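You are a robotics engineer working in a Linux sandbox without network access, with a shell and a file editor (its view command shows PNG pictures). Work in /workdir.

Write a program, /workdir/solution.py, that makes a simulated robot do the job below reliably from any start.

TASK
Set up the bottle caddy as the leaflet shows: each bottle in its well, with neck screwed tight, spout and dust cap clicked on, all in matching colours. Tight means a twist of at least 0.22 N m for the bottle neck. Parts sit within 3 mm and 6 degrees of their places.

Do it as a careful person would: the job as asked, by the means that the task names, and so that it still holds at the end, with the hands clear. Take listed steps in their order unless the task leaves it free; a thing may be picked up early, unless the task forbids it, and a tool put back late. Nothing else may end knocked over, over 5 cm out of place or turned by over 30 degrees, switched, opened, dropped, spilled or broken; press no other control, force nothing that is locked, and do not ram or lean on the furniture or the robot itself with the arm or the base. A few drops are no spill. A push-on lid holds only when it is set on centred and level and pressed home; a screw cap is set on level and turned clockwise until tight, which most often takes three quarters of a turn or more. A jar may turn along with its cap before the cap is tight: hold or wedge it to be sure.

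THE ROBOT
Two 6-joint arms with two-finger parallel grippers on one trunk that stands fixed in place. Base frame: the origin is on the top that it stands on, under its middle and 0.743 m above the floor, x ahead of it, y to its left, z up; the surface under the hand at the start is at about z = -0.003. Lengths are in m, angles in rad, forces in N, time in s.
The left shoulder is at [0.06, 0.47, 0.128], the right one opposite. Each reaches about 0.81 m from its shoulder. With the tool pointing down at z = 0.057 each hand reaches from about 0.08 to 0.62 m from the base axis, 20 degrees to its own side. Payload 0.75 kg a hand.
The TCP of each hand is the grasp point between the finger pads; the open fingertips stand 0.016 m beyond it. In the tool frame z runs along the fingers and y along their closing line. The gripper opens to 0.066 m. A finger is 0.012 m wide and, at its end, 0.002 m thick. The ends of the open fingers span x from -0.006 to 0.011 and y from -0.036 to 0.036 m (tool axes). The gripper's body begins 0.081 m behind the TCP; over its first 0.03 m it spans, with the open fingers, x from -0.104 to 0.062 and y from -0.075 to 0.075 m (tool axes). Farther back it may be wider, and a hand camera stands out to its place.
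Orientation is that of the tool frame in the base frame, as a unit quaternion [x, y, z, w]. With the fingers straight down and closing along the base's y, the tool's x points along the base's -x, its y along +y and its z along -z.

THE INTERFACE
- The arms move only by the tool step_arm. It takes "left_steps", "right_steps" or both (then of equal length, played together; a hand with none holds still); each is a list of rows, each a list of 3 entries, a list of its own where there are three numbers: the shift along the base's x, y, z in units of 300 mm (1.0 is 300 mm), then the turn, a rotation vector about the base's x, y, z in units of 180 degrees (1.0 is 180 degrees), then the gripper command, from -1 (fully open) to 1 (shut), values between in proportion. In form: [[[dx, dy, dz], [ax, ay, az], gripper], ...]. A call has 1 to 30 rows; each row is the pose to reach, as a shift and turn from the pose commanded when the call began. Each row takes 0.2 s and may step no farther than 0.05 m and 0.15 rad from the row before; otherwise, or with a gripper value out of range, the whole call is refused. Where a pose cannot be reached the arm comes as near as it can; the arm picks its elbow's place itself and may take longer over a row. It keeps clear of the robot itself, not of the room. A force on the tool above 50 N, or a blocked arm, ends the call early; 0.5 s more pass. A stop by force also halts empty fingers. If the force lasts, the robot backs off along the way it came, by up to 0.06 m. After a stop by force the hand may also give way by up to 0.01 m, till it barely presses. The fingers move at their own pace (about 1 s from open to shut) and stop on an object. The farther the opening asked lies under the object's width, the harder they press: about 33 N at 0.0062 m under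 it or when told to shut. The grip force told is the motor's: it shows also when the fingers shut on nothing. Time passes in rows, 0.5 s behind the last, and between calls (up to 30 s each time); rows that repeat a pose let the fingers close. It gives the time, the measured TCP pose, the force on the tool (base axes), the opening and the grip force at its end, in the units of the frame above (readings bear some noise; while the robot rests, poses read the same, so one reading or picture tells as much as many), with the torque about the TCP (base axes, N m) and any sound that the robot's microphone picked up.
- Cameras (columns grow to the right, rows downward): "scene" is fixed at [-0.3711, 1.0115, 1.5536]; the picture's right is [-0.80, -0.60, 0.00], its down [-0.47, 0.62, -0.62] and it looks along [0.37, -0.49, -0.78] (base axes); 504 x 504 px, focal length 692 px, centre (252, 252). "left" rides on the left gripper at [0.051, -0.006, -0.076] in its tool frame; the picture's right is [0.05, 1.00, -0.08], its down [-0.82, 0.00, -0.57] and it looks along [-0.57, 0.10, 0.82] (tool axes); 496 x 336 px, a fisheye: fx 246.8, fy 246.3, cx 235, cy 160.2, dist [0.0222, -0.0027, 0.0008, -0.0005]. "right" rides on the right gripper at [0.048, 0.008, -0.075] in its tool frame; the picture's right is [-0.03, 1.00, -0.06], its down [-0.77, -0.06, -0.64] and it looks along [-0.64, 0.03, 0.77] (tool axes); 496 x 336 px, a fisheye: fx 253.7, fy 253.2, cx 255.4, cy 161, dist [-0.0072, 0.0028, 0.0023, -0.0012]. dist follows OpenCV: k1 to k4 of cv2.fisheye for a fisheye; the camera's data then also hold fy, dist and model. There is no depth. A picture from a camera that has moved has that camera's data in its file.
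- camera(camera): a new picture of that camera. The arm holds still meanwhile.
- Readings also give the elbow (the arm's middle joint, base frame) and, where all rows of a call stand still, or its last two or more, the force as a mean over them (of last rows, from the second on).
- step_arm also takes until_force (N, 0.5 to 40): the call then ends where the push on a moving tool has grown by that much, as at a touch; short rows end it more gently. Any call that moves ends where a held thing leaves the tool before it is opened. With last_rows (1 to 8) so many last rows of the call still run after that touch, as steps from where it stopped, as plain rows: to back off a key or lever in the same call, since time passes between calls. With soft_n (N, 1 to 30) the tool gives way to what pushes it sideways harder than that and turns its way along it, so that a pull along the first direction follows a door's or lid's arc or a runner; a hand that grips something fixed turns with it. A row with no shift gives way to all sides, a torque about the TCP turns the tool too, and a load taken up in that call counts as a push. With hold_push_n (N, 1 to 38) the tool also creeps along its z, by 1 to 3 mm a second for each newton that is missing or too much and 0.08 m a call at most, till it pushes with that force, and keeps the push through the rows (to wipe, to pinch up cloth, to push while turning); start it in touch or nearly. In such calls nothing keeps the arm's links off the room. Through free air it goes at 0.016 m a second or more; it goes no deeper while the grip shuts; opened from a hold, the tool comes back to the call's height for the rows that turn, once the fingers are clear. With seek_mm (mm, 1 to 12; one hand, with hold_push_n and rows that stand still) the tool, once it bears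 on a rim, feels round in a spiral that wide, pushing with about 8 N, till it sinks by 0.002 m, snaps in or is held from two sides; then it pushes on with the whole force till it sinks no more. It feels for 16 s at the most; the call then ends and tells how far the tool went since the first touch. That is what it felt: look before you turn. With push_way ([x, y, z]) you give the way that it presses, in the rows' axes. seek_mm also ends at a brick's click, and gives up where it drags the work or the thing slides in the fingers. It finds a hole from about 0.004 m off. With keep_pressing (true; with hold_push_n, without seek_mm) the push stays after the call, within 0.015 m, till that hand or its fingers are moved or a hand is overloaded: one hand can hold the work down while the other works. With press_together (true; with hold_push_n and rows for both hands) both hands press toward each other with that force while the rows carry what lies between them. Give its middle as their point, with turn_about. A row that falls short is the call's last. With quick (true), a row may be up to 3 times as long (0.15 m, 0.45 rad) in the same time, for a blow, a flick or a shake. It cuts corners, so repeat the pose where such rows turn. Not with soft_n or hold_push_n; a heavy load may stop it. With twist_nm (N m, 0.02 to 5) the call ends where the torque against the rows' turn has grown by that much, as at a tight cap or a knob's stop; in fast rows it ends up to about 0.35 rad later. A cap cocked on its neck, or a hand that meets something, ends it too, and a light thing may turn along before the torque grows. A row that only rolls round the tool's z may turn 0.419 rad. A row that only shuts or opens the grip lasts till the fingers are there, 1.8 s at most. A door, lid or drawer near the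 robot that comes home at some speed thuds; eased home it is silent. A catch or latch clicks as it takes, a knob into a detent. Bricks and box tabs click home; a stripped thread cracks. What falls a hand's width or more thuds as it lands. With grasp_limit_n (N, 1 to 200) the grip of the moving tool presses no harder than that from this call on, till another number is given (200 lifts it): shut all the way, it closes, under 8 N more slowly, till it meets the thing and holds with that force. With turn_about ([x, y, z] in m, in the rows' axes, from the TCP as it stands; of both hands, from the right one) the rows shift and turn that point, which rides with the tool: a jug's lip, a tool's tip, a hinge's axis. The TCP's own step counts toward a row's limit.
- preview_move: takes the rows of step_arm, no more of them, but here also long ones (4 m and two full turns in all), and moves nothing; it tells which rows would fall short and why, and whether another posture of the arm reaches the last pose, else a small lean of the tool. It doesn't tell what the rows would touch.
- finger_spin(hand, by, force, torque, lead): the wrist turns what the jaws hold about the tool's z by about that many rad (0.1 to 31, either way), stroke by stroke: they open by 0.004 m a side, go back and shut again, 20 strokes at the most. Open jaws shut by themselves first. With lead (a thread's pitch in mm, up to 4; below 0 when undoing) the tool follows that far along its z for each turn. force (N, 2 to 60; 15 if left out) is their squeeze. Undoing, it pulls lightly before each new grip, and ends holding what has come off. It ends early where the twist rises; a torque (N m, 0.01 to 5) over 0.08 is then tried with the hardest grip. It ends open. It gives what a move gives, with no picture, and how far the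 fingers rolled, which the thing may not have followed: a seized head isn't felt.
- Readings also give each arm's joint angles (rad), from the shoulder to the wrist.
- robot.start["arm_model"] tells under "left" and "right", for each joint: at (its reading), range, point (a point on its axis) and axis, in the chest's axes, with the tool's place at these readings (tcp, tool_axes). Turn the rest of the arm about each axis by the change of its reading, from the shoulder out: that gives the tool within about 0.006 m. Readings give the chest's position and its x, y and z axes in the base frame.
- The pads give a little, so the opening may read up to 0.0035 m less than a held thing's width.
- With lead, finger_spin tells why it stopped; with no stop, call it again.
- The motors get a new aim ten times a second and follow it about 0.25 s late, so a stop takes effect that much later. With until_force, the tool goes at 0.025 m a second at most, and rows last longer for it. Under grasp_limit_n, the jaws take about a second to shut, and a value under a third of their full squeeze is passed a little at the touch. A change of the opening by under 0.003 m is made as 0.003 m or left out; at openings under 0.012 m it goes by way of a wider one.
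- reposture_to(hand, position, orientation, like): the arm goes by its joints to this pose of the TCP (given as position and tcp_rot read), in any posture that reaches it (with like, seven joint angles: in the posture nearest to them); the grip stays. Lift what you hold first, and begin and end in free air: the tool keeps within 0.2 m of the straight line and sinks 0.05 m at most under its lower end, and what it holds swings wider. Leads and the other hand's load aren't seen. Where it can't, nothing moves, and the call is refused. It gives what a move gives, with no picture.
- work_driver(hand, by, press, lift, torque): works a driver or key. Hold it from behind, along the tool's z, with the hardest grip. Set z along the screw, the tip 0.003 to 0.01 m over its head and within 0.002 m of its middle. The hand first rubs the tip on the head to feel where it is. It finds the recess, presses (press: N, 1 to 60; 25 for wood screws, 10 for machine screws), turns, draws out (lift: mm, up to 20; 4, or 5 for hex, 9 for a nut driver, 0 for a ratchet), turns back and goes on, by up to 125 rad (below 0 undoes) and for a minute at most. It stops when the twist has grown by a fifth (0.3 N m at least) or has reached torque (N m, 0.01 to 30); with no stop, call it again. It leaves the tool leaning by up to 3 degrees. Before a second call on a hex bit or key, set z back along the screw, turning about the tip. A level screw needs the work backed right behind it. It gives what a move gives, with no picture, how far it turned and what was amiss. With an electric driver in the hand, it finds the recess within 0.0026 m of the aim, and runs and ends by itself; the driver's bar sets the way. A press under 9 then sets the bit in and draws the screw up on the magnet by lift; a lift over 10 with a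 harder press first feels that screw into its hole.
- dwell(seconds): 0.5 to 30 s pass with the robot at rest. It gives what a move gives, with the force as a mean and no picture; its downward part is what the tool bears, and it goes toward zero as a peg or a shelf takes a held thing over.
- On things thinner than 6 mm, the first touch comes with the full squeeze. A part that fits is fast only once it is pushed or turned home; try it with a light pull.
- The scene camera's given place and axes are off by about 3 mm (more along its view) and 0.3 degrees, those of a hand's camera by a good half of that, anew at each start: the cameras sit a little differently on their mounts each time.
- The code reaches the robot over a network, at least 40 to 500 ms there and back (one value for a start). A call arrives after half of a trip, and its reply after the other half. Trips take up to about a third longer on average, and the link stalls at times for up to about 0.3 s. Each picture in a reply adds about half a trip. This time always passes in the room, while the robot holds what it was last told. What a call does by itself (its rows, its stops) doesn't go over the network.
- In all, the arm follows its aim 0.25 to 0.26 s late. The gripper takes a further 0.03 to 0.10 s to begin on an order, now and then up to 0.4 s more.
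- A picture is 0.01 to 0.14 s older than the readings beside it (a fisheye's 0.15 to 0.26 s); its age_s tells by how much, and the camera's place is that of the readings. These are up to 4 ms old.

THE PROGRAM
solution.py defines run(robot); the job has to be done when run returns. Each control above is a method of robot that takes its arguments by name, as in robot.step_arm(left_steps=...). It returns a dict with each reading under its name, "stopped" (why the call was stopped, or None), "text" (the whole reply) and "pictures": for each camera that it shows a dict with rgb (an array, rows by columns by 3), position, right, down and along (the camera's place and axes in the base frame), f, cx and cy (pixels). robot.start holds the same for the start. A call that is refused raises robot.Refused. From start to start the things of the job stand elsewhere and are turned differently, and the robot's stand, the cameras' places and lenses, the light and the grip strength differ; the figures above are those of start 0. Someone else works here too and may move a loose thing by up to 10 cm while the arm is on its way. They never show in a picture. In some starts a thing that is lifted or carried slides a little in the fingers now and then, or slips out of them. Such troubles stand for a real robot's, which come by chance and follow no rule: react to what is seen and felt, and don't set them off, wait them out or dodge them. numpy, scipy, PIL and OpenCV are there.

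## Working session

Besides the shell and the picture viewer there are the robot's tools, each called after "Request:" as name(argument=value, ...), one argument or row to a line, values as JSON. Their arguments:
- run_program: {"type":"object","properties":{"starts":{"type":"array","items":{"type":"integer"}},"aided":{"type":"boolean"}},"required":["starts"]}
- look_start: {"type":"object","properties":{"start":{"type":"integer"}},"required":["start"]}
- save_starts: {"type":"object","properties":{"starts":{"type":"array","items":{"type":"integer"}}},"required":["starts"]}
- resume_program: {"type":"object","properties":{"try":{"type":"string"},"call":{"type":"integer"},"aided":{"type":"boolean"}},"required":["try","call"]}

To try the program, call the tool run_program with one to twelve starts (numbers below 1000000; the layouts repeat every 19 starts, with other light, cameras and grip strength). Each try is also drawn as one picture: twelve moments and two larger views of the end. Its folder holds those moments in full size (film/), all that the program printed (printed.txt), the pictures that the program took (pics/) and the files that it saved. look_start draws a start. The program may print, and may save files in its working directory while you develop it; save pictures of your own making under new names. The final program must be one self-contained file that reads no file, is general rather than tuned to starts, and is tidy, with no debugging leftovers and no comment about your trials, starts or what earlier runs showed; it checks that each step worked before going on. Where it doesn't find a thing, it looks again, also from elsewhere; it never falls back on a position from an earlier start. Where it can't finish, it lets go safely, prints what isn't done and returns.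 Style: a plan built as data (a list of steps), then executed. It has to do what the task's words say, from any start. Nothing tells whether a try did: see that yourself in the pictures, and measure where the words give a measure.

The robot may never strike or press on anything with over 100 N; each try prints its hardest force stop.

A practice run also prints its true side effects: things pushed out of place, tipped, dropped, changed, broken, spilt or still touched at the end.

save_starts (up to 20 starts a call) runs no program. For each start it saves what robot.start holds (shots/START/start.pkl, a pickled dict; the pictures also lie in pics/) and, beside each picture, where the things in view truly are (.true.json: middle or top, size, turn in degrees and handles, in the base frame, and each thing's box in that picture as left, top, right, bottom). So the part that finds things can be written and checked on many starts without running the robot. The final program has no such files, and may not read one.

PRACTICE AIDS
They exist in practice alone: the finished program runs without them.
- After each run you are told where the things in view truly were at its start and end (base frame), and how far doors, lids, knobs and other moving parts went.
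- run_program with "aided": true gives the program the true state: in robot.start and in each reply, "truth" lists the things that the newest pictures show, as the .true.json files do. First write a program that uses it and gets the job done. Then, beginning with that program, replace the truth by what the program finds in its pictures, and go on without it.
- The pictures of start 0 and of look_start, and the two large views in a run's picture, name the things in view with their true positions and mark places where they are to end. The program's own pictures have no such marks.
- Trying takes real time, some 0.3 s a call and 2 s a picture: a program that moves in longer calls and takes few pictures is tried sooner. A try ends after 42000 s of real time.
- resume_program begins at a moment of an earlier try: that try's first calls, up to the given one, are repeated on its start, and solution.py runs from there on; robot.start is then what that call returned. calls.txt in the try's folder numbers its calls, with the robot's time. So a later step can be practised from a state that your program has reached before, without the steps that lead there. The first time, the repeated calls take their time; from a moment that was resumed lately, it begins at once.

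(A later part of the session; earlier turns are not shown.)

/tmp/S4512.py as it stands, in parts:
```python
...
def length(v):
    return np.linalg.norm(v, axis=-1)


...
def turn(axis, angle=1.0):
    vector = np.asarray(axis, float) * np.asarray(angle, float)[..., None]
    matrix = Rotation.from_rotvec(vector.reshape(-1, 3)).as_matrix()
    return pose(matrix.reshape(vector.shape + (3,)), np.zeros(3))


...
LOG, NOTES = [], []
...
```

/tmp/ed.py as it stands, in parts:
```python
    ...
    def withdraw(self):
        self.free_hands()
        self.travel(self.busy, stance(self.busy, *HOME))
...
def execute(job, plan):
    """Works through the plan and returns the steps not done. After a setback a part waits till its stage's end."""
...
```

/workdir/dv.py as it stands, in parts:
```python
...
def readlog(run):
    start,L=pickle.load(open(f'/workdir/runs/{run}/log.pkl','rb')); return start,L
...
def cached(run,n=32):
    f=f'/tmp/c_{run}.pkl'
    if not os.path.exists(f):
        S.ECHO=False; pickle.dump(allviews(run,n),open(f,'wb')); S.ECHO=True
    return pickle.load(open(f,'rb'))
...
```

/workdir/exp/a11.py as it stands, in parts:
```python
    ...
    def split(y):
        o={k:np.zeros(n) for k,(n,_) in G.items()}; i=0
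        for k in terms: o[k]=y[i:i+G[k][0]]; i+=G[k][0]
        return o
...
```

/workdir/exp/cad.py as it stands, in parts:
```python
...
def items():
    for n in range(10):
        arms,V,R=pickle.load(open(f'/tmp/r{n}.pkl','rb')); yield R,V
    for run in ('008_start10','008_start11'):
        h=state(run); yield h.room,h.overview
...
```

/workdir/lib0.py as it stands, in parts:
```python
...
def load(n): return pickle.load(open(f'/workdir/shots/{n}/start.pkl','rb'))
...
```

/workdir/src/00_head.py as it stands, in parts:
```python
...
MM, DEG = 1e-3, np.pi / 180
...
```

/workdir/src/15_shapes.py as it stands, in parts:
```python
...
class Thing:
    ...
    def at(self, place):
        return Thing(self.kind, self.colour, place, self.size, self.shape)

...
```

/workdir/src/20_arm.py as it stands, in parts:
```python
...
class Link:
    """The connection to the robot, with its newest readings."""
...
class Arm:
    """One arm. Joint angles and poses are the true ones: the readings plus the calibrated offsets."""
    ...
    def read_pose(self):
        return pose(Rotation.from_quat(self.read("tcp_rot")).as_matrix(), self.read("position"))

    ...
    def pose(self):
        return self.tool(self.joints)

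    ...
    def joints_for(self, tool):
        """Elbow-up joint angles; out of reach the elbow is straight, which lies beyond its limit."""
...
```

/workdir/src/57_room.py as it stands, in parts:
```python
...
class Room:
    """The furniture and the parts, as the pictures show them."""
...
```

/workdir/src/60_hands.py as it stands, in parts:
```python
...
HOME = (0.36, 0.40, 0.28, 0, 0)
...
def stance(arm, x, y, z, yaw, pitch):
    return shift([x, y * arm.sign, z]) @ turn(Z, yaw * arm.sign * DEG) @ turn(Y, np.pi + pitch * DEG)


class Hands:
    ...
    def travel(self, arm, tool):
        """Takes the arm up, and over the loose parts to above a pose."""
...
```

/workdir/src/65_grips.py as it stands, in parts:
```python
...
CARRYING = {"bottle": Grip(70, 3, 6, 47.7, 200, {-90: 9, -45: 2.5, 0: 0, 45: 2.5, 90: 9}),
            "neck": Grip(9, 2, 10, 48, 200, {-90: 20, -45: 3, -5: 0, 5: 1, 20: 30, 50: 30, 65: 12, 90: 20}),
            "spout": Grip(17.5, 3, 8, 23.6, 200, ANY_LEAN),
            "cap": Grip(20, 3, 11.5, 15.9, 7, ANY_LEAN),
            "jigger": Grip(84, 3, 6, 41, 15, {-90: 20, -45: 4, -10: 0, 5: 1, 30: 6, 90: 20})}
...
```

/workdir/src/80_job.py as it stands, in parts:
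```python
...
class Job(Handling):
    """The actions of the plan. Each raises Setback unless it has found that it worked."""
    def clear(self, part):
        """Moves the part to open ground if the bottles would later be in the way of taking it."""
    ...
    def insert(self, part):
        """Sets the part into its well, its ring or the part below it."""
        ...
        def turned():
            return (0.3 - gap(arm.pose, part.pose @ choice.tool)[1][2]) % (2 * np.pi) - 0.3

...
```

```bash
cd /workdir && cat src/65_grips.py src/70_handling.py
```

```text
# ---------------------------------------------------------------- choosing grips

# How the fingers meet a part: the height on its axis, where that point lies along the tool's x and z, and the
# part's width there (all mm); the squeeze in N; and how unsuited some leans of the tool are at the part's seat.
# A lean is the angle between tool and part in degrees, above 0 where the camera is on the side of the part's top.
Grip = namedtuple("Grip", "height x z width squeeze leans")
ANY_LEAN, STEEP = {-90: 14, -45: 4, 0: 0, 45: 0.5, 60: 2, 90: 9}, {-45: 30, -15: 2, 0: 0, 15: 2, 30: 7, 60: 30}
CARRYING = {"bottle": Grip(70, 3, 6, 47.7, 200, {-90: 9, -45: 2.5, 0: 0, 45: 2.5, 90: 9}),
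            "neck": Grip(9, 2, 10, 48, 200, {-90: 20, -45: 3, -5: 0, 5: 1, 20: 30, 50: 30, 65: 12, 90: 20}),
            "spout": Grip(17.5, 3, 8, 23.6, 200, ANY_LEAN),
            "cap": Grip(20, 3, 11.5, 15.9, 7, ANY_LEAN),
            "jigger": Grip(84, 3, 6, 41, 15, {-90: 20, -45: 4, -10: 0, 5: 1, 30: 6, 90: 20})}
FASTENING = {"neck": Grip(11, 1, 10, 48, 200, {-30: 30, 0: 0, 30: 30}),
             "spout": Grip(30, 3, 13, 8, 10, STEEP),  # round the tube, with the fingertips over the collar
             "cap": Grip(39, 3, 16, 0, 10, STEEP)}  # shut, just over its top
LEANS = np.arange(-135, 136, 7.5)
Choice = namedtuple("Choice", "cost arm place tool opening")  # tool is given in the frame of the part at its place
RELAY_COST, TOO_AWKWARD = 5.0, 40.0


def holds_on(arm):
    return arm.load and arm.width > 0.55 * CARRYING[arm.load.kind].width * MM


def levelled(part):
    """A round part's pose, turned about its axis so that its y axis is level."""
    if part.kind == "bottle" or abs(part.axis[2]) > 0.98:
        return part.pose
    return frame(part.axis, np.cross(Z, part.axis), part.pose[:3, 3])


def awkwardness(arm, tools, opening, things, rise):
    """How near the arm comes to its limits and to things at each tool pose, behind it and above it."""
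    cost = np.full(tools.shape[:-2], np.inf)
    able = (tools[..., 2, 2] < 0.05) & (np.abs(tools[..., 2, 1]) < 0.3)
    able[able] = arm.leeway(arm.joints_for(tools[able])) > 0
    tools = tools[able]
    ways = np.stack([tools, tools @ shift(-Z * rise / 2), tools @ shift(-Z * rise),
                     shift(Z * rise / 2) @ tools, shift(Z * rise) @ tools], 1)
    q = arm.joints_for(arm.within_reach(ways))
    short = length((arm.within_reach(ways) - ways)[..., :3, 3]) @ [1 / MM, 0.1 / MM, 0.03 / MM, 0.1 / MM, 0.03 / MM]
    gaps = clearances(*arm.bulk(q, opening), things).min(1)
    gaps += [5 * MM * (thing.kind in ("table", "stand", "peg rack", "socket rack")) for thing in things]
    cost[able] = (np.exp((0.08 - arm.leeway(q).min(1)).clip(None, 1) / 0.06) + np.exp((5 * MM - gaps) / (3.5 * MM)).sum(-1)
                  + short ** 2 + 6 * np.ptp(q, axis=1).max(-1) ** 2 + (tools[:, 2, 1] / 0.08) ** 2 + 0.1 * q[:, 0, 3] ** 2
                  + 6 * (0.75 - q[:, 0, 2]).clip(0))
    for shunned in arm.shunned:
        cost[able] += 4 * np.exp(-np.square((tools - shunned) * [2, 2, 2, 10]).sum((1, 2)))
    return cost


class Approach:
    """The ways for a hand to meet a part."""

    def __init__(self, room, arms, part, grip):
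        self.room, self.arms, self.part, self.grip = room, arms, part, grip
        self.things, self.opening = [room.table, *room.others(part)], min(FULL_OPENING, (grip.width * part.size + 13) * MM)
        self.spins = turn(Z, np.arange(0, 360, 90 if part.kind == "bottle" else 15) * DEG)
        self.holds = shift(np.array([grip.x, 0, grip.z]) * MM) @ turn(Y, np.pi - LEANS * DEG) @ shift(-Z * grip.height * MM * part.size)

    def costs(self, arm, places, holds, rise=0.06):
        """The cost of each place of the part, hold (its pose in the tool frame) and turn about its axis."""
        tools = np.asarray(places)[:, None, None] @ self.spins @ inverse(holds)[:, None]
        return awkwardness(arm, tools, self.opening, self.things, rise)

    def fitting(self, arm, holds, rise=None):
        leans = np.arctan2(holds[:, 0, 2], -holds[:, 2, 2]) / DEG
        unsuited = np.interp(leans, *zip(*self.grip.leans.items()))
        return self.costs(arm, [self.room.seat(self.part)], holds, rise or (SEATS[self.part.kind].depth + 15) * MM) + unsuited[:, None]

    def best(self, arm, places, holds, costs):
        place, hold, spin = np.unravel_index(costs.argmin(), costs.shape)
        return Choice(costs.min(), arm, places[place], self.spins[spin] @ inverse(holds[hold]), self.opening)

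    def cheapest(self, choices):
        choice = min(choices, key=lambda choice: choice.cost)
        note("    choice", self.part, [round(float(c.cost), 1) for c in choices], choice.arm.side, round(np.arctan2(choice.tool[2, 0], -choice.tool[2, 2]) / DEG))
        if choice.cost > TOO_AWKWARD:
            raise Setback(f"there is no room to handle the {self.part}")
        return choice

    def pressing(self):
        seat = [self.room.seat(self.part)]
        return self.cheapest([self.best(arm, seat, self.holds, self.fitting(arm, self.holds, 0.035)) for arm in self.arms])

    def turning(self):
        """Where a hand is to begin its clockwise strokes, and through what angle they can go."""
        seat, found = [self.room.seat(self.part)], []
        for arm in self.arms:
            costs = self.fitting(arm, self.holds, 0.005)
            roll = arm.joints_for(seat[0] @ self.spins @ inverse(self.holds)[:, None])[..., 5]
            worst = np.maximum(costs, self.fitting(arm, self.holds, 0.05))
            for steps in range(1, 16):
                worst = np.maximum(worst, np.where(np.roll(roll, steps, -1) > roll, np.roll(costs, steps, -1), np.inf))
                found.append((self.best(arm, seat, self.holds, worst + 50 / steps), steps * 15 * DEG))
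        choice, arc = min(found, key=lambda pair: pair[0].cost)
        return self.cheapest([choice]), arc


class Transfer(Approach):
    """The ways to get a part to its seat: in one grip, or setting it down on the table and taking it anew."""

    def __init__(self, room, arms, part):
        super().__init__(room, arms, part, CARRYING[part.kind])

    @cached_property
    def relays(self):
        """Free places on the table, with the cost of going on from each."""
        spots, grid = [], self.room.on_table(np.mgrid[0.05:0.55:0.02, -0.5:0.5:0.02, 0:1].reshape(3, -1).T)
        free = clearance(grid[:, None] + np.outer([0.01, 0.1], Z), np.zeros(2), self.things[1:], 0.09) - self.part.reach / 2
        for _ in range(14):
            spots.append(grid[(free - 0.06 * np.abs(grid[:, 1])).argmax()])
            free[length(grid - spots[-1]) < 0.08] = -1
        tilt = 90 if self.part.axis[2] < -0.7 else RESTS[self.part.kind][0]
        yaws = range(0, 360, 30) if tilt else range(0, 90, 30 if self.part.kind == "bottle" else 90)
        places = [resting(self.part, tilt, yaw * DEG, spot).pose for spot in spots for yaw in yaws]
        handling = np.array([self.costs(arm, places, self.holds).min(-1) for arm in self.arms])
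        onward = (handling + [self.fitting(arm, self.holds).min(-1) for arm in self.arms]).min((0, 2))
        again = (handling + (handling + onward[:, None]).min(1, keepdims=True)).min((0, 2)) + RELAY_COST
        return places, np.minimum(onward, again) + RELAY_COST

    def relaying(self, arm, holds):
        return self.costs(arm, self.relays[0], holds) + self.relays[1][:, None, None]

    def takings(self, way):
        """Each arm's best way to take the part, if it is then to go on in this way."""
        here = [levelled(self.part)]
        return [self.best(arm, here, self.holds, self.costs(arm, here, self.holds) + way(arm, self.holds).min((0, 2))[:, None])
                for arm in self.arms]

    def taking(self):
        choices = self.takings(self.fitting)
        if min(choice.cost for choice in choices) > 1.6 * RELAY_COST:
            choices += self.takings(self.relaying)
        return self.cheapest(choices)

    def setting_down(self, arm):
        return self.cheapest([self.best(arm, self.relays[0], arm.hold[None], self.relaying(arm, arm.hold[None]))])

    def leaving(self, arm):
        """Where the arm is to put the part as it now holds it."""
        choice = self.best(arm, [self.room.seat(self.part)], arm.hold[None], self.fitting(arm, arm.hold[None]))
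        if choice.cost < 1.6 * RELAY_COST:
            return choice
        return self.cheapest([choice, self.best(arm, self.relays[0], arm.hold[None], self.relaying(arm, arm.hold[None]))])
# ---------------------------------------------------------------- taking and leaving parts

# How sure a part's pose is, as fit takes it: between the pads (in the tool's axes), and at rest.
IN_HAND, SLID = [3, 0.4, 3, 0.3, 8, 0.3, 0], [9, 0.4, 9, 0.3, 20, 0.3, 0]
STANDING, LYING = [5, 5, 3, 0.12, 0.12, 6, 0], [6, 6, 3, 2, 2, 15, 0]


def same_turn(thing, found):
    """The pose found, but a round thing keeps its turn about its axis."""
    return found.pose if thing.kind in ("bottle", "caddy") else frame(found.axis, thing.pose[:3, 1], found.pose[:3, 3])


class Handling(Hands):
    """Takes, carries and sets down parts."""

    def refit(self, thing, views, others, spread, reaches=(4, 2, 1), axes=np.eye(3)):
        """The thing's pose as these views show it."""
        found, score = fit(thing, views, others, spread, reaches, axes)
        note("    refit", thing, len(views), round(score, 2), ((found.centre - thing.centre) @ axes / MM).round(1), (gap(found.pose, thing.pose)[1] @ axes / DEG).round(1), snap(found, views[-1], others))
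        if score < FOUND / 2:
            raise Setback(f"the {thing} is not where it should be")
        return same_turn(thing, found)

    def close_in(self, part, choice):
        """Brings the open fingers round the part, correcting the way by pictures."""
        arm, views = choice.arm, []
        arm.opening = FULL_OPENING
        self.come_over(arm, part.pose @ choice.tool @ shift(-Z * 0.06))
        arm.opening = choice.opening
        self.reach(arm, part.pose @ choice.tool @ shift(-Z * 0.06))
        others, spread = self.room.others(part), STANDING if abs(part.axis[2]) > 0.998 else LYING
        for back, reaches in ((0.025, (9, 5, 2, 1)), (0.0, (4, 2, 1))):
            views.append(self.look(arm))
            part.pose = self.refit(part, views, others, spread, reaches)
            arm.settle(part.pose @ choice.tool @ shift(-Z * back))
        part.pose = self.refit(part, [views[-1], self.look(arm)], others, spread)
        if length(gap(part.pose @ choice.tool, arm.pose)[0]) > 2 * MM:
            arm.settle(part.pose @ choice.tool)
        if length(gap(part.pose @ choice.tool, arm.pose)[0] * [1, 1, 0.6]) > 4 * MM:
            raise Setback(f"the fingers did not get round the {part}")

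    def take(self, part, choice):
        arm, part.pose = choice.arm, choice.place
        tips = carry(part.pose @ choice.tool, hand_bulk(choice.opening)[:, :3])
        lift = max(0, 3.8 * MM - (tips[:, 2] - self.room.level(tips)).min())
        choice = choice._replace(tool=shift(lift * part.pose[2, :3]) @ choice.tool)
        self.close_in(part, choice)
        arm.grip(0.0, grasp_limit_n=CARRYING[part.kind].squeeze)
        arm.load, arm.hold = part, inverse(choice.tool)
        note("    took", part, arm.width / MM, CARRYING[part.kind].width * part.size, arm.read("grasp_force"), lift / MM, arm.read("force"))
        arm.line(shift(Z * 0.05) @ arm.tool(arm.meant))
        self.check_hold(arm)

    def check_hold(self, arm):
        """Measures how the part sits in the hand. Returns the view."""
        part, view = arm.load, self.look(arm)
        if not holds_on(arm):
            raise Setback(f"the {part} is not in the hand")
        axes, pivot = view.tool[:3, :3], view.tool @ shift(Z * 8 * MM)
        found, score = fit(part, [view], [], IN_HAND, (4, 2, 1, 0.6), axes)
        for angle in np.array([0, -25, 25]) * DEG if score < 0.4 else ():
            slid, better = fit(part.at(pivot @ turn(Y, angle) @ inverse(pivot) @ part.pose), [view], [], SLID, (9, 5, 2, 1, 0.6), axes)
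            if better > score + 0.1:
                found, score = slid, better
        note("    hold", part, round(score, 2), ((found.centre - part.centre) @ axes / MM).round(1), (gap(found.pose, part.pose)[1] @ axes / DEG).round(1), snap(found, view, []))
        if score > FOUND / 2:
            part.pose = same_turn(part, found)
        view.hold = arm.hold = inverse(view.tool) @ part.pose
        return view

    def let_go(self, arm, opening):
        """Opens the fingers and draws them back."""
        if arm.load:
            arm.load.pose = arm.pose @ arm.hold
        arm.load = None
        arm.grip(opening)
        arm.line(arm.tool(arm.meant) @ shift(-Z * 0.04))

    def put_down(self, choice):
        arm, part = choice.arm, choice.arm.load
        place = choice.place @ choice.tool @ arm.hold
        self.come_over(arm, shift(Z * 0.03) @ place @ inverse(arm.hold))
        self.reach(arm, shift(Z * 0.03) @ place @ inverse(arm.hold))
        self.check_hold(arm)
        arm.line(shift(Z * 0.007) @ place @ inverse(arm.hold))
        arm.lower(shift(-Z * 0.003) @ place @ inverse(arm.hold))
        self.let_go(arm, choice.opening)
        part.pose = self.refit(part, [self.look(arm)], self.room.others(part), LYING, (6, 3, 1))

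    def fetch(self, part):
        """Gets the part into a hand that can take it to its seat. Returns how."""
        for _ in range(4):
            transfer = Transfer(self.room, self.arms, part)
            if self.busy.load is not part:
                self.take(part, transfer.taking())
            choice = transfer.leaving(self.busy)
            if np.allclose(choice.place, self.room.seat(part)):
                return choice
            self.put_down(choice)
        raise Setback(f"no hand got the {part} in a fitting grip")

    def line_up(self, arm, seat, aside):
        """Brings the held part to just above what takes it. Returns the seat as this hand sees it."""
        part = arm.load
        base, others = self.room.base(part)
        offset, depth = inverse(base.pose) @ seat, SEATS[part.kind].depth * MM * part.size
        for height, reaches in ((0.016, (9, 5, 2, 1)), (0.008, (4, 2, 1)), (0.004, (3, 1.5, 1))):
            base.pose = self.refit(base, [self.check_hold(arm)], others, [4, 4, 2, 0.1, 0.1, 2, 0], reaches)
            arm.settle(shift(aside + Z * (depth + height)) @ base.pose @ offset @ inverse(arm.hold), arm.hold[:3, 3])
        return base.pose @ offset
```

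```bash
cd /workdir && cat src/80_job.py src/90_plan.py dev_tail.py dv.py build.py exp/det.py; ls exp runs; ls /tmp/*.pkl
```

```text
# ---------------------------------------------------------------- the job

TIGHT = 0.38  # N m: the 0.22 that the neck needs, the wrist's own friction and a margin
PITCH = 4.0 * MM
LOOSE = {"bottle": 0, "neck": 6 * MM, "spout": 1.4 * MM, "cap": 1.4 * MM, "jigger": 0}  # how high a part rests till fastened


class Job(Handling):
    """The actions of the plan. Each raises Setback unless it has found that it worked."""

    def clear(self, part):
        """Moves the part to open ground if the bottles would later be in the way of taking it."""
        now, later = Transfer(self.room, self.arms, part), Transfer(self.room, self.arms, part)
        later.things = later.things + [self.room.base(Thing(part.kind, colour, part.pose, part.size))[0] for colour in COLOURS]
        if clearance(part.centre[None], np.zeros(1), later.things[-4:], 0.2) > 0.11:
            return
        waiting = min(choice.cost for choice in later.takings(later.fitting) + later.takings(later.relaying))
        choice = min(now.takings(later.relaying), key=lambda choice: choice.cost)
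        note("    clear", part, waiting, choice.cost)
        if choice.cost < min(waiting - 2, TOO_AWKWARD):
            self.take(part, choice)
            self.put_down(later.setting_down(choice.arm))

    def insert(self, part):
        """Sets the part into its well, its ring or the part below it."""
        if part in self.room.fitted:
            return
        choice = self.fetch(part)
        arm, depth, loose = choice.arm, SEATS[part.kind].depth * MM * part.size, LOOSE[part.kind] * part.size
        place = choice.place @ choice.tool @ arm.hold
        self.come_over(arm, shift(Z * (depth + 0.03)) @ place @ inverse(arm.hold))
        self.reach(arm, shift(Z * (depth + 0.03)) @ place @ inverse(arm.hold))
        for aside in [np.zeros(3), *(COMPASS[::8] * 1.6 * MM)]:
            seat = self.line_up(arm, place, aside)
            above = arm.lower(shift(aside + Z * (loose - 3 * MM)) @ seat @ inverse(arm.hold)) - 3 * MM
            note("    in", above / MM, truly(self, part))
            if above < min(0.62 * (depth - loose), 9 * MM):
                break
            arm.line(shift(Z * (depth + 0.025)) @ seat @ inverse(arm.hold))
        else:
            raise Setback(f"the {part} does not go in")
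        self.let_go(arm, choice.opening)
        part.pose = shift(Z * loose) @ seat
        self.check_seat(part, [self.look(arm)], loose)

    def check_seat(self, part, views, loose):
        """Makes sure that the part sits centred and level on what takes it, no higher than it may."""
        self.room.fitted = [other for other in self.room.fitted if other is not part]
        base, others = self.room.base(part)
        seat = self.refit(base, views, others, [4, 4, 2, 0.1, 0.1, 2, 0], (6, 3, 1)) @ inverse(base.pose) @ self.room.seat(part)
        part.pose = self.refit(part, views, self.room.others(part), [3, 3, 5, 2, 2, 3, 0], (6, 3, 1))
        miss = part.centre - part.at(seat).centre
        note("    seated", (miss / MM).round(1), np.arccos(part.axis[2].clip(-1, 1)) / DEG, truly(self, part))
        if length(miss[:2]) > 4.5 * MM or abs(miss[2] - loose / 2) > loose / 2 + 4.5 * MM or part.axis[2] < np.cos(9 * DEG):
            raise Setback(f"the {part} does not sit right")
        part.pose = pose(self.room.seat(part)[:3, :3], part.centre - Z * part.height / 2)
        self.room.fitted.append(part)

    def tighten(self, part):
        """Turns the neck clockwise, stroke by stroke, till it resists with the torque asked for."""
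        choice, arc = Approach(self.room, self.arms, part, FASTENING["neck"]).turning()
        arm, rise = choice.arm, PITCH * part.size / (2 * np.pi)

        def swing(angle, rise, **options):
            tool, angles = arm.tool(arm.meant), np.linspace(0, angle, 2 + int(abs(angle) / 0.1))[1:]
            screw = shift(np.outer(angles * rise, Z)) @ turn(Z, angles)
            arm.glide(arm.joints_for(tool @ inverse(choice.tool) @ screw @ choice.tool), free=False, **options)

        def turned():
            return (0.3 - gap(arm.pose, part.pose @ choice.tool)[1][2]) % (2 * np.pi) - 0.3

        self.close_in(part, choice)
        for _ in range(2 + int(15 / arc)):
            arm.grip(0.0, grasp_limit_n=200)
            with suppress(Setback):
                swing(-arc, rise, twist_nm=0.2)
            note("      stroke", turned(), arc, arm.twist, arm.width / MM, ((arm.pose @ inverse(choice.tool) - part.pose)[:3, 3] / MM).round(1))
            while arm.twist < TIGHT and turned() < arc - 0.1 and arm.width > 42 * MM * part.size:
                swing(-0.04 if arm.twist > 0.2 else -0.08, rise)
                note("      inch", turned(), arm.twist, arm.width / MM)
            tight = arm.twist >= TIGHT and arm.width > 42 * MM * part.size
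            part.pose = shift(-Z * turned() * rise) @ part.pose
            arm.start_anew()
            if tight:
                self.let_go(arm, FULL_OPENING)
                return self.check_seat(part, [self.look(arm)], 0)
            arm.grip(FULL_OPENING)
            swing(turned(), 0)
            part.pose = self.refit(part, [self.look(arm)], self.room.others(part), STANDING)
            arm.settle(part.pose @ choice.tool)
        raise Setback(f"the {part} does not get tight")

    def click(self, part):
        """Presses the part down till it is heard to snap home."""
        choice = Approach(self.room, self.arms, part, FASTENING[part.kind]).pressing()
        self.close_in(part, choice)
        choice.arm.grip(0.0, grasp_limit_n=FASTENING[part.kind].squeeze)
        snapped = choice.arm.push_till_snap()
        self.let_go(choice.arm, choice.opening)
        note("    clicked", snapped, truly(self, part))
        if not snapped:
            raise Setback(f"the {part} did not click")
        part.pose = shift(-Z * LOOSE[part.kind]) @ part.pose

    def free_hands(self):
        """Sets down what a hand holds, and opens it."""
        for arm in self.arms:
            for _ in range(3):
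                if holds_on(arm):
                    with suppress(Setback):
                        self.put_down(Transfer(self.room, self.arms, arm.load).setting_down(arm))
            if not holds_on(arm) and arm.opening == 0:
                with suppress(Setback):
                    self.let_go(arm, min(FULL_OPENING, arm.width + 0.014))

    def recover(self, part):
        """After a setback: frees the hands, and sees where the part is and whether it is on its seat."""
        self.busy.shunned = self.busy.shunned[-3:] + [self.busy.pose]
        self.free_hands()
        self.room.fitted = [other for other in self.room.fitted if other is not part]
        views = self.locate(part)
        if part not in self.room.lost and length(gap(part.pose, self.room.seat(part))[0]) < 0.025:
            self.check_seat(part, views, LOOSE[part.kind] * part.size)

    def withdraw(self):
        self.free_hands()
        self.travel(self.busy, stance(self.busy, *HOME))
# ---------------------------------------------------------------- the plan

Step = namedtuple("Step", "stage action kind colour")
LEAFLET = {"bottle": ["insert"], "neck": ["insert", "tighten"], "spout": ["insert", "click"],
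           "cap": ["insert", "click"], "jigger": ["insert"]}
PLAN = [Step(0, "clear", kind, colour) for kind, colour in PARTS if kind != "bottle"] + [
    Step(stage, action, kind, colour) for stage, (wanted, actions) in enumerate(LEAFLET.items(), 1)
    for kind, colour in PARTS if kind == wanted for action in actions]
ATTEMPTS = 6


def execute(job, plan):
    """Works through the plan and returns the steps not done. After a setback a part waits till its stage's end."""
    todo, undone, setbacks = list(plan), [], Counter()
    while todo:
        step = todo[0]
        part = job.room.parts[step.kind, step.colour]
        note("STEP", step.action, part, checkpoint(job) if step.stage else "")
        try:
            if part in job.room.lost:
                job.survey()
            if part in job.room.lost:
                raise Setback(f"the {part} is nowhere to be seen")
            getattr(job, step.action)(part)
            todo.remove(step)
        except Setback as setback:
            print(f"{step.action} {part}: {setback}")
            note("SETBACK", step.action, part, setback)
            setbacks[step.stage, part] += 1
            with suppress(Setback):
                job.recover(part)
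            own = [s for s in plan if s._replace(action=step.action) == step]
            todo = [s for s in todo if s not in own]
            if setbacks[step.stage, part] < (ATTEMPTS if step.stage else 2):
                todo = sorted(todo + own, key=lambda s: s.stage)
            elif step.stage:
                undone += own[own.index(step):] + [s for s in todo if s.colour == step.colour]
                todo = [s for s in todo if s not in undone]
    return undone


def run(robot):
    job, undone = Job(robot), [step for step in PLAN if step.stage]
    try:
        job.survey()
        undone = execute(job, PLAN)
        job.withdraw()
    except Setback as setback:
        print(setback)
    print("Not done: " + ", ".join(f"{s.action} {s.colour} {s.kind}" for s in undone) if undone else "The caddy is set up.")


# ---- development only
import pickle, time, traceback
np.set_printoptions(precision=4, suppress=True, linewidth=200)
LOG, NOTES = [], []
def note(*a):
    NOTES.append(f"[{len(LOG)}] " + " ".join(f"{x:.4g}" if isinstance(x, float) else str(x) for x in a))
    if ECHO: print(NOTES[-1])
ECHO = DRY = False
SNAPS = []
def snap(t, v, others, n=256):
    r = min(t.reach * 1.3 * v.focal[0] / length(t.centre - v.eye), 168); s = n / 2 / r; c = v.project(t.centre)
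    if r == 168: c = np.array([np.clip(c[0], 168, 328), 168]) if t.kind != "caddy" else np.array([250, 168])
    im = cv2.warpAffine((255 * (v.rgb / 255) ** .8).astype("u1"), np.array([[s, 0, n / 2 - s * c[0]], [0, s, n / 2 - s * c[1]]]), (n, n), flags=cv2.INTER_CUBIC)
    e = outline(t, v, others)
    for p, k in zip(e.pixels, e.coloured): cv2.circle(im, tuple((((p - c) * s + n / 2) * 8).round().astype(int).tolist()), 5, (0, 0, 255) if k else (255, 0, 255), -1, cv2.LINE_AA, 3)
    cv2.putText(im, f"{len(SNAPS)} [{len(LOG)}] {t.kind}", (2, 12), 0, .42, (0, 255, 255)); SNAPS.append(cv2.imencode(".jpg", im, [1, 92])[1]); return f"#{len(SNAPS) - 1}"
def checkpoint(h):
    if DRY: return
    robot, h.link.robot = h.link.robot, None
    class P(pickle.Pickler):
        def persistent_id(s, o):
            if isinstance(o, type) and globals().get(o.__name__) is o and o.__module__ == Link.__module__: return o.__name__
            if isinstance(o, np.ndarray) and o.dtype == np.uint8 and o.ndim == 3: return cv2.imencode(".jpg", o, [1, 95])[1].tobytes()
            if isinstance(o, Shape): return next((("shape", k) for k, v in SHAPES.items() if v is o), None)
    with open(f"state_{len(LOG)}.pkl", "wb") as f: P(f).dump(h)
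    h.link.robot = robot; h.overview = None; return f"checkpoint {len(LOG)}"
def restore(data, robot=None):
    import io
    class U(pickle.Unpickler):
        def persistent_load(s, p): return globals()[p] if isinstance(p, str) else SHAPES[p[1]] if isinstance(p, tuple) else cv2.imdecode(np.frombuffer(p, "u1"), 1)
    h = U(io.BytesIO(data)).load()
    if robot: h.link.robot = robot; h.link.reading = robot.start if "left_position" in robot.start else h.link.reading
    return h
def truly(h, part):
    if "truth" not in h.link.reading: return ""
    c = (part.at(h.busy.pose @ h.busy.hold) if h.busy.load is part else part).centre; h.look(h.busy)
    return [(t["name"].split()[-1], (np.array(t["centre"]) * 1e3).round().astype(int).tolist(), t["tilt"]) for t in h.link.reading["truth"] if length(np.array(t["centre"])[:2] - c[:2]) < 0.03], (c / MM).round(1)
def extra(o):
    return [l for l in o["text"].split("\n") if not l.startswith(("left_", "right_", "chest", "clock", "taken")) and "allow a turn" not in l]
class Recorder:
    def __init__(s, robot):
        s.robot, s.start, s.Refused = robot, robot.start, robot.Refused
    def __getattr__(s, name):
        def call(**kw):
            try: o = getattr(s.robot, name)(**kw)
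            except s.Refused as e:
                LOG.append((name, kw, str(e), time.time())); raise
            LOG.append((name, kw, {**o, "pictures": {c: {k: v for k, v in p.items() if k != "rgb"} for c, p in o["pictures"].items()}}, time.time()))
            e = [l for l in extra(o) if "so far" not in l]
            if e: note("   robot:", name, e)
            return o
        return call
_run = globals().get("experiment") or run
def run(robot):
    t = time.time(); c = time.process_time()
    try: _run(Recorder(robot))
    except Exception:
        note(traceback.format_exc()); print(traceback.format_exc()[-600:])
    finally:
        note("real", time.time() - t, "cpu", time.process_time() - c)
        pickle.dump((robot.start, LOG), open("log.pkl", "wb")); pickle.dump(SNAPS, open("snaps.pkl", "wb")); open("notes.txt", "w").write("\n".join(NOTES) + "\n")
import sys, importlib
sys.path.insert(0,'/workdir')
import build, os
open(f'/tmp/S{os.getpid()}.py','w').write(build.dev(os.environ.get('EXP')))
sys.path.insert(0,'/tmp'); S=importlib.import_module(f'S{os.getpid()}'); S.ECHO=True
sys.modules['S']=S
for _v in list(vars(S).values()):
    if isinstance(_v,type) and _v.__module__==S.__name__: _v.__module__='S'
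from lib0 import load, save, truth0, rd, grid, plot, pickle, json
globals().update({k:v for k,v in vars(S).items() if not k.startswith('__')})
def readlog(run):
    start,L=pickle.load(open(f'/workdir/runs/{run}/log.pkl','rb')); return start,L
class Done(BaseException): pass
class Replay:
    class Refused(Exception): pass
    def __init__(s,run,upto=10**9): s.run=run; s.start,s.L=readlog(run); s.i=0; s.upto=upto; s.files=picfiles(run,s.L)
    def __getattr__(s,name):
        if name.startswith('__'): raise AttributeError(name)
        def call(**kw):
            if s.i>=min(len(s.L),s.upto): raise Done()
            n,k,o,t=s.L[s.i]; s.i+=1; S.LOG.append(s.L[s.i-1])
            if n!=name or set(k)!=set(kw) or k.get('camera')!=kw.get('camera'): print('DIVERGED',s.i,n,name); raise Done()
            if isinstance(o,str): raise s.Refused(o)
            return {**o,'pictures':{c:{**p,'rgb':rd(s.files[s.i])} for c,p in o['pictures'].items()}}
        return call

import glob,types
def picfiles(run,L):
    F=sorted([f for f in glob.glob(f'/workdir/runs/{run}/pics/*.png') if not f.split('/')[-1].startswith('000_')],key=lambda f:int(f.split('/')[-1].split('_')[0]))
    return dict(zip([i+1 for i,l in enumerate(L) if l[0]=='camera'],F))
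def allviews(run,ncal=20):
    start,L=readlog(run); F=picfiles(run,L); link=Link(types.SimpleNamespace(start=start)); arms=[Arm(link,'left'),Arm(link,'right')]; V=[]
    for i,(n,k,o,t) in enumerate(L):
        if isinstance(o,str): continue
        if 'left_position' in o: link.reading=o
        if n=='camera' and k['camera']!='scene' and i+1 in F:
            a=arms[k['camera']=='right']; v=View(a,{**o['pictures'][a.side],'rgb':rd(F[i+1])}); v.i=i+1; v.read=link.reading; v.truth=o.get('truth'); V.append(v)
    P=calibrate(arms,V[:ncal])
    for v in V: v.place()
    return link,arms,V,P
def ortho(v,T,xr,zr,ppm=5,g=10):
    "rectify onto plane x-z of T, mm"
    x,z=np.meshgrid(np.arange(xr[0],xr[1],1/ppm),np.arange(zr[1],zr[0],-1/ppm))
    im=cv2.remap(v.rgb,v.project(carry(T,np.stack([x,0*x,z],-1).reshape(-1,3)*MM)).reshape(x.shape+(2,)).astype('f4'),None,cv2.INTER_CUBIC); im=(255*(im/255)**.75).astype('u1')
    for a in range(-500,500,g):
        for b in range(-500,500,g): cv2.circle(im,(round((a-xr[0])*ppm),round((zr[1]-b)*ppm)),1,(255,0,255) if a==0 or b==0 else (0,0,255),-1)
        if a%(2*g)==0: cv2.putText(im,str(a),(round((a-xr[0])*ppm)-8,12),0,.38,(0,0,255)); cv2.putText(im,str(a),(0,round((zr[1]-a)*ppm)+4),0,.38,(0,0,255))
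    return im
class Fake:
    "kinematic stand-in"
    class Refused(Exception): pass
    def __init__(s,n): s.start=load(n); s.r=dict(s.start); l=Link(s); s.a={k:Arm(l,k) for k in('left','right')}; l.reading=s.r; s.rows=0
    def step_arm(s,**kw):
        for k,a in s.a.items():
            if k+'_steps' in kw:
                m,w,g=kw[k+'_steps'][-1]; s.rows+=len(kw[k+'_steps']); T=a.read_pose(); T=pose(turn(w,np.pi)[:3,:3]@T[:3,:3],T[:3,3]+np.array(m)*.3)
                s.r[k+'_position']=T[:3,3]; s.r[k+'_tcp_rot']=Rotation.from_matrix(T[:3,:3]).as_quat(); s.r[k+'_joint angles']=np.insert(a.joints_for(T)*[-a.sign,1,1,-a.sign,1,-a.sign],2,0)
        return {**s.r,'stopped':None}
    def camera(s,camera): return {'pictures':s.start['pictures']}
def cached(run,n=32):
    f=f'/tmp/c_{run}.pkl'
    if not os.path.exists(f):
        S.ECHO=False; pickle.dump(allviews(run,n),open(f,'wb')); S.ECHO=True
    return pickle.load(open(f,'rb'))
def truths(V):
    out=[]
    for v in V:
        for t in (v.truth or []):
            if not any(o['name']==t['name'] and length(np.subtract(o['centre'],t['centre']))<.01 for o in out): out.append(t)
    return out
def draw(v,things,others=(),s=1,im=None):
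    im=cv2.resize((255*(v.rgb/255)**.8).astype('u1'),None,fx=s,fy=s,interpolation=cv2.INTER_CUBIC) if im is None else im
    for t in things:
        e=outline(t,v,[o for o in others if o is not t])
        for p,c in zip(e.pixels,e.coloured): cv2.circle(im,tuple(((p+.5)*s).astype(int).tolist()),int(s>2),(0,0,255) if c else (255,0,255),-1)
    return im
def zoom(v,t,others=(),n=240,more=()):
    r=t.reach*1.25*v.focal[0]/length(t.centre-v.eye); s=n/2/r; im=draw(v,[t,*more],others,s); c=((v.project(t.centre)+.5)*s); return cv2.getRectSubPix(im,(n,n),tuple(c.round()+.5))
def topdraw(pic,things):
    im=pic.clip(0,255).astype('u1').copy()
    for t in things:
        for p in t.world(t.shape.rings[:,:3]): cv2.circle(im,tuple(((p-GRID[0,0])[:2]/CELL).round().astype(int).tolist()),0,(0,0,255))
    return im.transpose(1,0,2)[::-1,::-1]
def state(run,n=None):
    F=sorted(glob.glob(f'/workdir/runs/{run}/state_*.pkl'),key=lambda f:int(f.split('_')[-1][:-4]))
    return restore(open(F[0] if n is None else f'/workdir/runs/{run}/state_{n}.pkl','rb').read())
def viewsof(run,h,lo=0,hi=10**9):
    start,L=readlog(run); F=picfiles(run,L); V={}; h.link.reading=start
    for i,(n,k,o,t) in enumerate(L):
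        if isinstance(o,str): continue
        if 'left_position' in o: h.link.reading=o
        if n=='camera' and k['camera']!='scene' and i+1 in F and lo<=i+1<=hi:
            a=h.arms[k['camera']=='right']; v=View(a,{**o['pictures'][a.side],'rgb':rd(F[i+1])}); v.read=h.link.reading; v.truth=o.get('truth'); v.qr=a.read_joints(); V[i+1]=v
    return V
def snaps(run,ids,n=5):
    s=pickle.load(open(f'/workdir/runs/{run}/snaps.pkl','rb')); return [cv2.imdecode(s[i],1) for i in ids if i<len(s)]
"""build.py [experiment.py] -> development solution.py ; build.py final -> clean solution.py"""
import sys, glob, re
def source(): return "\n\n".join(open(f).read() for f in sorted(glob.glob('/workdir/src/*.py')))
def dev(exp=None): 
    s=source()
    if 'def run(' not in s: s+="\ndef run(robot): pass\n"
    return s+("\n\n"+open(exp).read() if exp else "")+open('/workdir/dev_tail.py').read()
if __name__=='__main__':
    if sys.argv[1:]==['final']: s="".join(l for l in source().splitlines(True) if not re.match(r'\s*note\(',l))
    else: s=dev(*sys.argv[1:])
    compile(s,'solution.py','exec'); open('/workdir/solution.py','w').write(s); print(len(s.splitlines()),'lines')
from dv import *
S.ECHO=False
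for n in map(int,sys.argv[1:]):
    link,arms,V,P=cached(f'007_start{n}'); S.ECHO=False; S.calibrate=lambda *a:P; t=time.time(); S.NOTES.clear(); R=Room(arms,V); pickle.dump((arms,V,R),open(f'/tmp/r{n}.pkl','wb'))
    print(n,round(time.time()-t),S.NOTES[0][4:],round(R.caddy.size,3),' '.join(x.split()[4][1:4] for x in S.NOTES if 'found' in x),''.join(c[0] for c in R.wells))
exp:
a1.py
a10.py
a11.py
a12.py
a13.py
a2.py
a3.py
a4.py
a5.py
a6.py
a7.py
a8.py
a9.py
ba.py
base.py
cad.py
common.py
design.py
det.py
e1.py
e2.py
e3.py
e4.py
e4b.py
e5.py
e6.py
e7.py
e8.py
e9.py
lg.py
pl.py
shp.py

runs:
002_start3
003_start3
004_start0
004_start3
004_start9
005_start3
006_start3
007_start0
007_start1
007_start2
007_start3
007_start4
007_start5
007_start6
007_start7
007_start8
007_start9
008_start0
008_start10
008_start11
008_start4
009_start0
010_start0
011_start0
012_start0
012_start10
012_start4
013_start0
013_start10
013_start4
014_start4
015_start4
016_start4
017_start4
018_start4
019_start4
020_start4
021_start4
022_start4
023_start4
024_start0
024_start10
024_start4
/tmp/c_007_start0.pkl
/tmp/c_007_start1.pkl
/tmp/c_007_start2.pkl
/tmp/c_007_start3.pkl
/tmp/c_007_start4.pkl
/tmp/c_007_start5.pkl
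/tmp/c_007_start6.pkl
/tmp/c_007_start7.pkl
/tmp/c_007_start8.pkl
/tmp/c_007_start9.pkl
/tmp/p0.pkl
/tmp/p1.pkl
/tmp/p2.pkl
/tmp/p3.pkl
/tmp/p4.pkl
/tmp/p5.pkl
/tmp/p6.pkl
/tmp/p7.pkl
/tmp/p8.pkl
/tmp/p9.pkl
/tmp/r0.pkl
/tmp/r1.pkl
/tmp/r2.pkl
/tmp/r3.pkl
/tmp/r4.pkl
/tmp/r5.pkl
/tmp/r6.pkl
/tmp/r7.pkl
/tmp/r8.pkl
/tmp/r9.pkl
```

```bash
cd /workdir && cat > exp/det.py <<'E'
from dv import *
S.ECHO=False
for n in map(int,sys.argv[1:]):
    link,arms,V,P=cached(f'007_start{n}'); S.ECHO=False; S.calibrate=lambda *a:P; t=time.time(); S.NOTES.clear(); R=Room(arms,V); pickle.dump((arms,V,R),open(f'/tmp/r{n}.pkl','wb'))
    print(n,round(time.time()-t),round(R.caddy.size,3),' '.join(x.split()[4][1:4] for x in S.NOTES if 'found' in x),''.join(c[0] for c in R.wells),[str(p) for p in R.lost],flush=True)
E
cat py sub.py lib0.py exp/e6.py sh.sh; (./py exp/det.py 0 1 2 3 4 & ./py exp/det.py 5 6 7 8 9; wait)
```

```text
#!/usr/bin/env bash
cd /workdir; PYTHONPATH=/workdir:$PYTHONPATH OPENBLAS_NUM_THREADS=1 exec python3 "$@"
import glob
def sub(p,a,b):
    p=p if '.' in p else glob.glob(f'/workdir/src/{p}*')[0]
    s=open(p).read(); assert s.count(a)==1,(p,s.count(a),a[:60]); open(p,'w').write(s.replace(a,b))
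def cut(p,a,z,b):
    "replace from a up to (not including) z"
    p=p if '.' in p else glob.glob(f'/workdir/src/{p}*')[0]
    s=open(p).read(); assert s.count(a)==1,(p,s.count(a),a[:60]); i=s.index(a); j=s.index(z,i+1) if z else len(s); open(p,'w').write(s[:i]+b+s[j:])
import pickle,json,numpy as np,cv2
def load(n): return pickle.load(open(f'/workdir/shots/{n}/start.pkl','rb'))
def save(name,im,s=1):
    if s!=1: im=cv2.resize(im,None,fx=s,fy=s,interpolation=cv2.INTER_CUBIC)
    cv2.imwrite(f'/workdir/v/{name}.png',im[...,::-1] if im.ndim==3 else im)
def truth0(n):
    out=[]
    for c in ('scene','left','right'):
        for t in json.load(open(f'/workdir/shots/{n}/pics/000_{c}.true.json'))['things']:
            if not any(o['name']==t['name'] and o.get('centre')==t.get('centre') for o in out): out.append(t)
    return out
def rd(p): return cv2.imread(p)[...,::-1].copy()
def grid(ims,n):
    h=max(i.shape[0] for i in ims);w=max(i.shape[1] for i in ims)
    ims=[np.pad(i,((0,h-i.shape[0]),(0,w-i.shape[1]),(0,0))) for i in ims]
    while len(ims)%n: ims.append(np.zeros_like(ims[0]))
    return np.vstack([np.hstack(ims[i:i+n]) for i in range(0,len(ims),n)])
np.set_printoptions(precision=4,suppress=True,linewidth=200)
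def proj(pc,X):
    C=np.array([pc['right'],pc['down'],pc['along']]); c=(np.asarray(X,float)-pc['position'])@C.T
    if pc.get('model')=='fisheye':
        r=np.hypot(c[...,0],c[...,1])+1e-12; t=np.arctan2(r,c[...,2]); k=pc['dist']; d=t*(1+k[0]*t**2+k[1]*t**4+k[2]*t**6+k[3]*t**8)/r
    else: d=1/c[...,2]
    return np.stack([pc['f']*c[...,0]*d+pc['cx'],pc.get('fy',pc['f'])*c[...,1]*d+pc['cy']],-1)
def rays(pc,uv):
    x=(uv[...,0]-pc['cx'])/pc['f']; y=(uv[...,1]-pc['cy'])/pc.get('fy',pc['f']); d=np.hypot(x,y)+1e-12
    if pc.get('model')=='fisheye':
        k=pc['dist']; t=d.copy()
        for _ in range(8): t=d/(1+k[0]*t**2+k[1]*t**4+k[2]*t**6+k[3]*t**8)
    else: t=np.arctan(d)
    return np.stack([x/d*np.sin(t),y/d*np.sin(t),np.cos(t)],-1)
def plot(series,w=600,h=260,title=''):
    im=np.full((h,w,3),255,np.uint8); xs=np.concatenate([s[0] for s in series]); ys=np.concatenate([s[1] for s in series])
    x0,x1,y0,y1=xs.min(),xs.max(),ys.min(),ys.max()+1e-9
    for (x,y),c in zip(series,[(0,0,255),(255,0,0),(0,150,0),(200,0,200),(0,0,0),(255,140,0)]*9):
        P=np.c_[10+(np.array(x)-x0)/(x1-x0)*(w-20),h-10-(np.array(y)-y0)/(y1-y0)*(h-30)].round().astype(np.int32); cv2.polylines(im,[P],False,c)
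        for p in P: cv2.circle(im,tuple(p),2,c,-1)
    cv2.putText(im,f'{title} x[{x0:.3g},{x1:.3g}] y[{y0:.3g},{y1:.3g}]',(5,14),0,.45,(0,0,0)); cv2.rectangle(im,(0,0),(w-1,h-1),(0,0,0)); return im
def experiment(robot):
    h = Job(robot); h.survey(); note(checkpoint(h)); bad = set()
    for kind, colour in [(k, c) for k in ("bottle", "neck", "spout", "cap") for c in COLOURS[1:3]] + [("jigger", "copper")]:
        if colour in bad: continue
        try:
            part = h.room.parts[kind, colour]; note("STEP", part)
            h.insert(part); note(checkpoint(h))
            if kind == "neck": h.tighten(part)
            if kind in ("spout", "cap"): h.click(part)
        except Setback as e:
            print(part, str(e)[:80]); note("SETBACK", e)
            if h.busy.load: break
            h.let_go(h.busy, 0.06)
            if "sit right" not in str(e): bad.add(colour)
        part.pose = h.room.seat(part); h.room.fitted.append(part); note(checkpoint(h))
grep -v "glide\|refit\|settle" runs/$1/notes.txt | cut -c1-300 | sed 's/^\[[0-9]*\] S /|/' | tr '\n' ' ' | sed 's/ \[\([0-9]*\)\] /\n[\1] /g'
0 20 1.015 .76 .83 .57 .73 .77 .80 .78 .83 .76 .79 .84 .74 .67 .90 .86 .38 .64 .57 .40 .40 gory []
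5 21 0.955 .82 .77 .80 .70 .86 .79 .80 .65 .87 .86 .62 .79 .81 .91 .91 .90 .83 gory []
1 21 0.933 .64 .66 .71 .77 .74 .85 .75 .89 .85 .88 .54 .87 .73 .91 .86 .95 .66 .54 gory []
6 22 0.959 .71 .62 .75 .65 .75 .77 .86 .80 .81 .71 .80 .83 .47 .87 .72 .42 .82 .47 .42 .42 gory []
2 21 1.03 .78 .68 .71 .63 .70 .76 .64 .25 .73 .75 .64 .72 .60 .74 .72 .82 .60 .25 .46 gory []
7 23 1.083 .74 .76 .70 .70 .83 .92 .75 .32 .81 .78 .81 .83 .74 .36 .81 .95 .74 .32 .36 .43 .45 gory []
3 18 1.038 .75 .88 .73 .63 .79 .91 .86 .83 .79 .88 .84 .45 .73 .83 .90 .93 .86 .45 gory []
8 20 0.967 .60 .59 .68 .62 .84 .84 .74 .71 .82 .86 .82 .86 .74 .89 .89 .87 .84 gory []
4 19 1.083 .85 .70 .87 .76 .62 .84 .74 .89 .80 .88 .76 .84 .69 .90 .86 .89 .81 gory []
9 38 1.028 .68 .47 .74 .62 .66 .66 .79 .73 .54 .86 .53 .80 .41 .80 .48 .85 .59 .47 .54 .53 .41 .53 .41 gory []
```

View /workdir/start0/pics/000_scene.png

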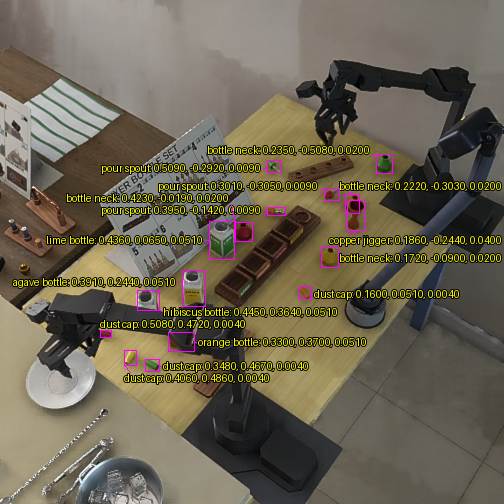

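```bash
cd /workdir && cat > exp/dry.py <<'E'
from dv import *
S.ECHO=False; S.DRY=True; S.JOINT_DROOP*=0; S.JOINT_PLAY*=0
S.fit=lambda t,*a,**k:(t.at(t.pose),.9); S.Room.missing=lambda s,v:[]; S.colour_share=lambda *a:1.; S.snap=lambda *a:''; S.open_end=lambda *a:1.
class Dry:
    class Refused(Exception): pass
    def __init__(s,n):
        s.start=readlog(f'007_start{n}')[0]; s.start.pop('truth',0); s.r=dict(s.start); l=Link(s); s.a={k:Arm(l,k) for k in('left','right')}; l.reading=s.r; s.t=0; s.turned={}; s.h=None; s.calls=0; s.pics=0
    def put(s,k,T):
        a=s.a[k]; s.r[k+'_position']=T[:3,3]; s.r[k+'_tcp_rot']=Rotation.from_matrix(T[:3,:3]).as_quat(); s.r[k+'_joint angles']=np.insert(a.joints_for(T)*[-a.sign,1,1,-a.sign,1,-a.sign],2,0)
    def reposture_to(s,hand,position,orientation,like): s.t+=1; s.put(hand,pose(Rotation.from_quat(orientation).as_matrix(),position)); return {**s.r,'stopped':None,'text':''}
    def step_arm(s,**kw):
        text=''; s.calls+=1; S.LOG.append(0)
        for k,a in s.a.items():
            if k+'_steps' not in kw: continue
            R=kw[k+'_steps']; assert 0<len(R)<=30; P=np.array([[0,0,0]]+[r[0] for r in R])*.3; Q=Rotation.from_rotvec(np.array([[0,0,0]]+[r[1] for r in R])*np.pi)
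            assert length(np.diff(P,axis=0)).max()<.05 and (Q[1:]*Q[:-1].inv()).magnitude().max()<.15,'row too long'
            m,w,g=R[-1]; s.t+=len(R)*.2+.9; T=a.read_pose(); T=pose(turn(w,np.pi)[:3,:3]@T[:3,:3],T[:3,3]+np.array(m)*.3); s.put(k,T); wd=(1-g)*.033; s.r[k+'_moment']=np.zeros(3)
            if g==1:
                p=s.part; wd=CARRYING[p.kind].width*MM*p.size
                if p in s.h.room.fitted:
                    if p.kind=='neck':
                        s.turned[p]=s.turned.get(p,0)+(-w[2]*np.pi+.3)%(2*np.pi)-.3; s.r[k+'_moment']=-T[:3,2]*(.1+.4*(s.turned[p]>9.6))
                    elif m[2]<0: text='snap'
            s.r[k+'_gripper_width']=wd
        return {**s.r,'stopped':None,'text':text}
    def camera(s,camera):
        s.t+=.5; s.pics+=1; a=s.a[camera]; C=a.read_pose()@a.told_mount
        return {'pictures':{camera:{**s.start['pictures'][camera],'position':C[:3,3],'right':C[:3,0],'down':C[:3,1],'along':C[:3,2]}}}
def dry(n,hook=None):
    r=Dry(n); S.NOTES.clear(); S.LOG.clear(); h=r.h=Job(r); t=time.time()
    for a in h.arms: h.travel(a,stance(a,*HOME))
    h.room=pickle.load(open(f'/tmp/r{n}.pkl','rb'))[2]
    if hook: hook(h)
    for name in ('clear','insert','tighten','click'):
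        def f(part,g=getattr(h,name)): r.part=part; return g(part)
        setattr(h,name,f)
    try: u=execute(h,PLAN); h.withdraw()
    finally: open(f'/tmp/dry{n}.txt','w').write('\n'.join(S.NOTES))
    print(n,'undone',len(u),'sim',round(r.t),'cpu',round(time.time()-t),'calls',r.calls,'pics',r.pics,'takes',sum('took' in x for x in S.NOTES),flush=True); return h
if __name__=='__main__':
    for n in map(int,sys.argv[1:]): dry(n)
E
./py exp/dry.py 0 2>&1 | tail -30
```

```text
0 undone 0 sim 1626 cpu 60 calls 576 pics 246 takes 19
```

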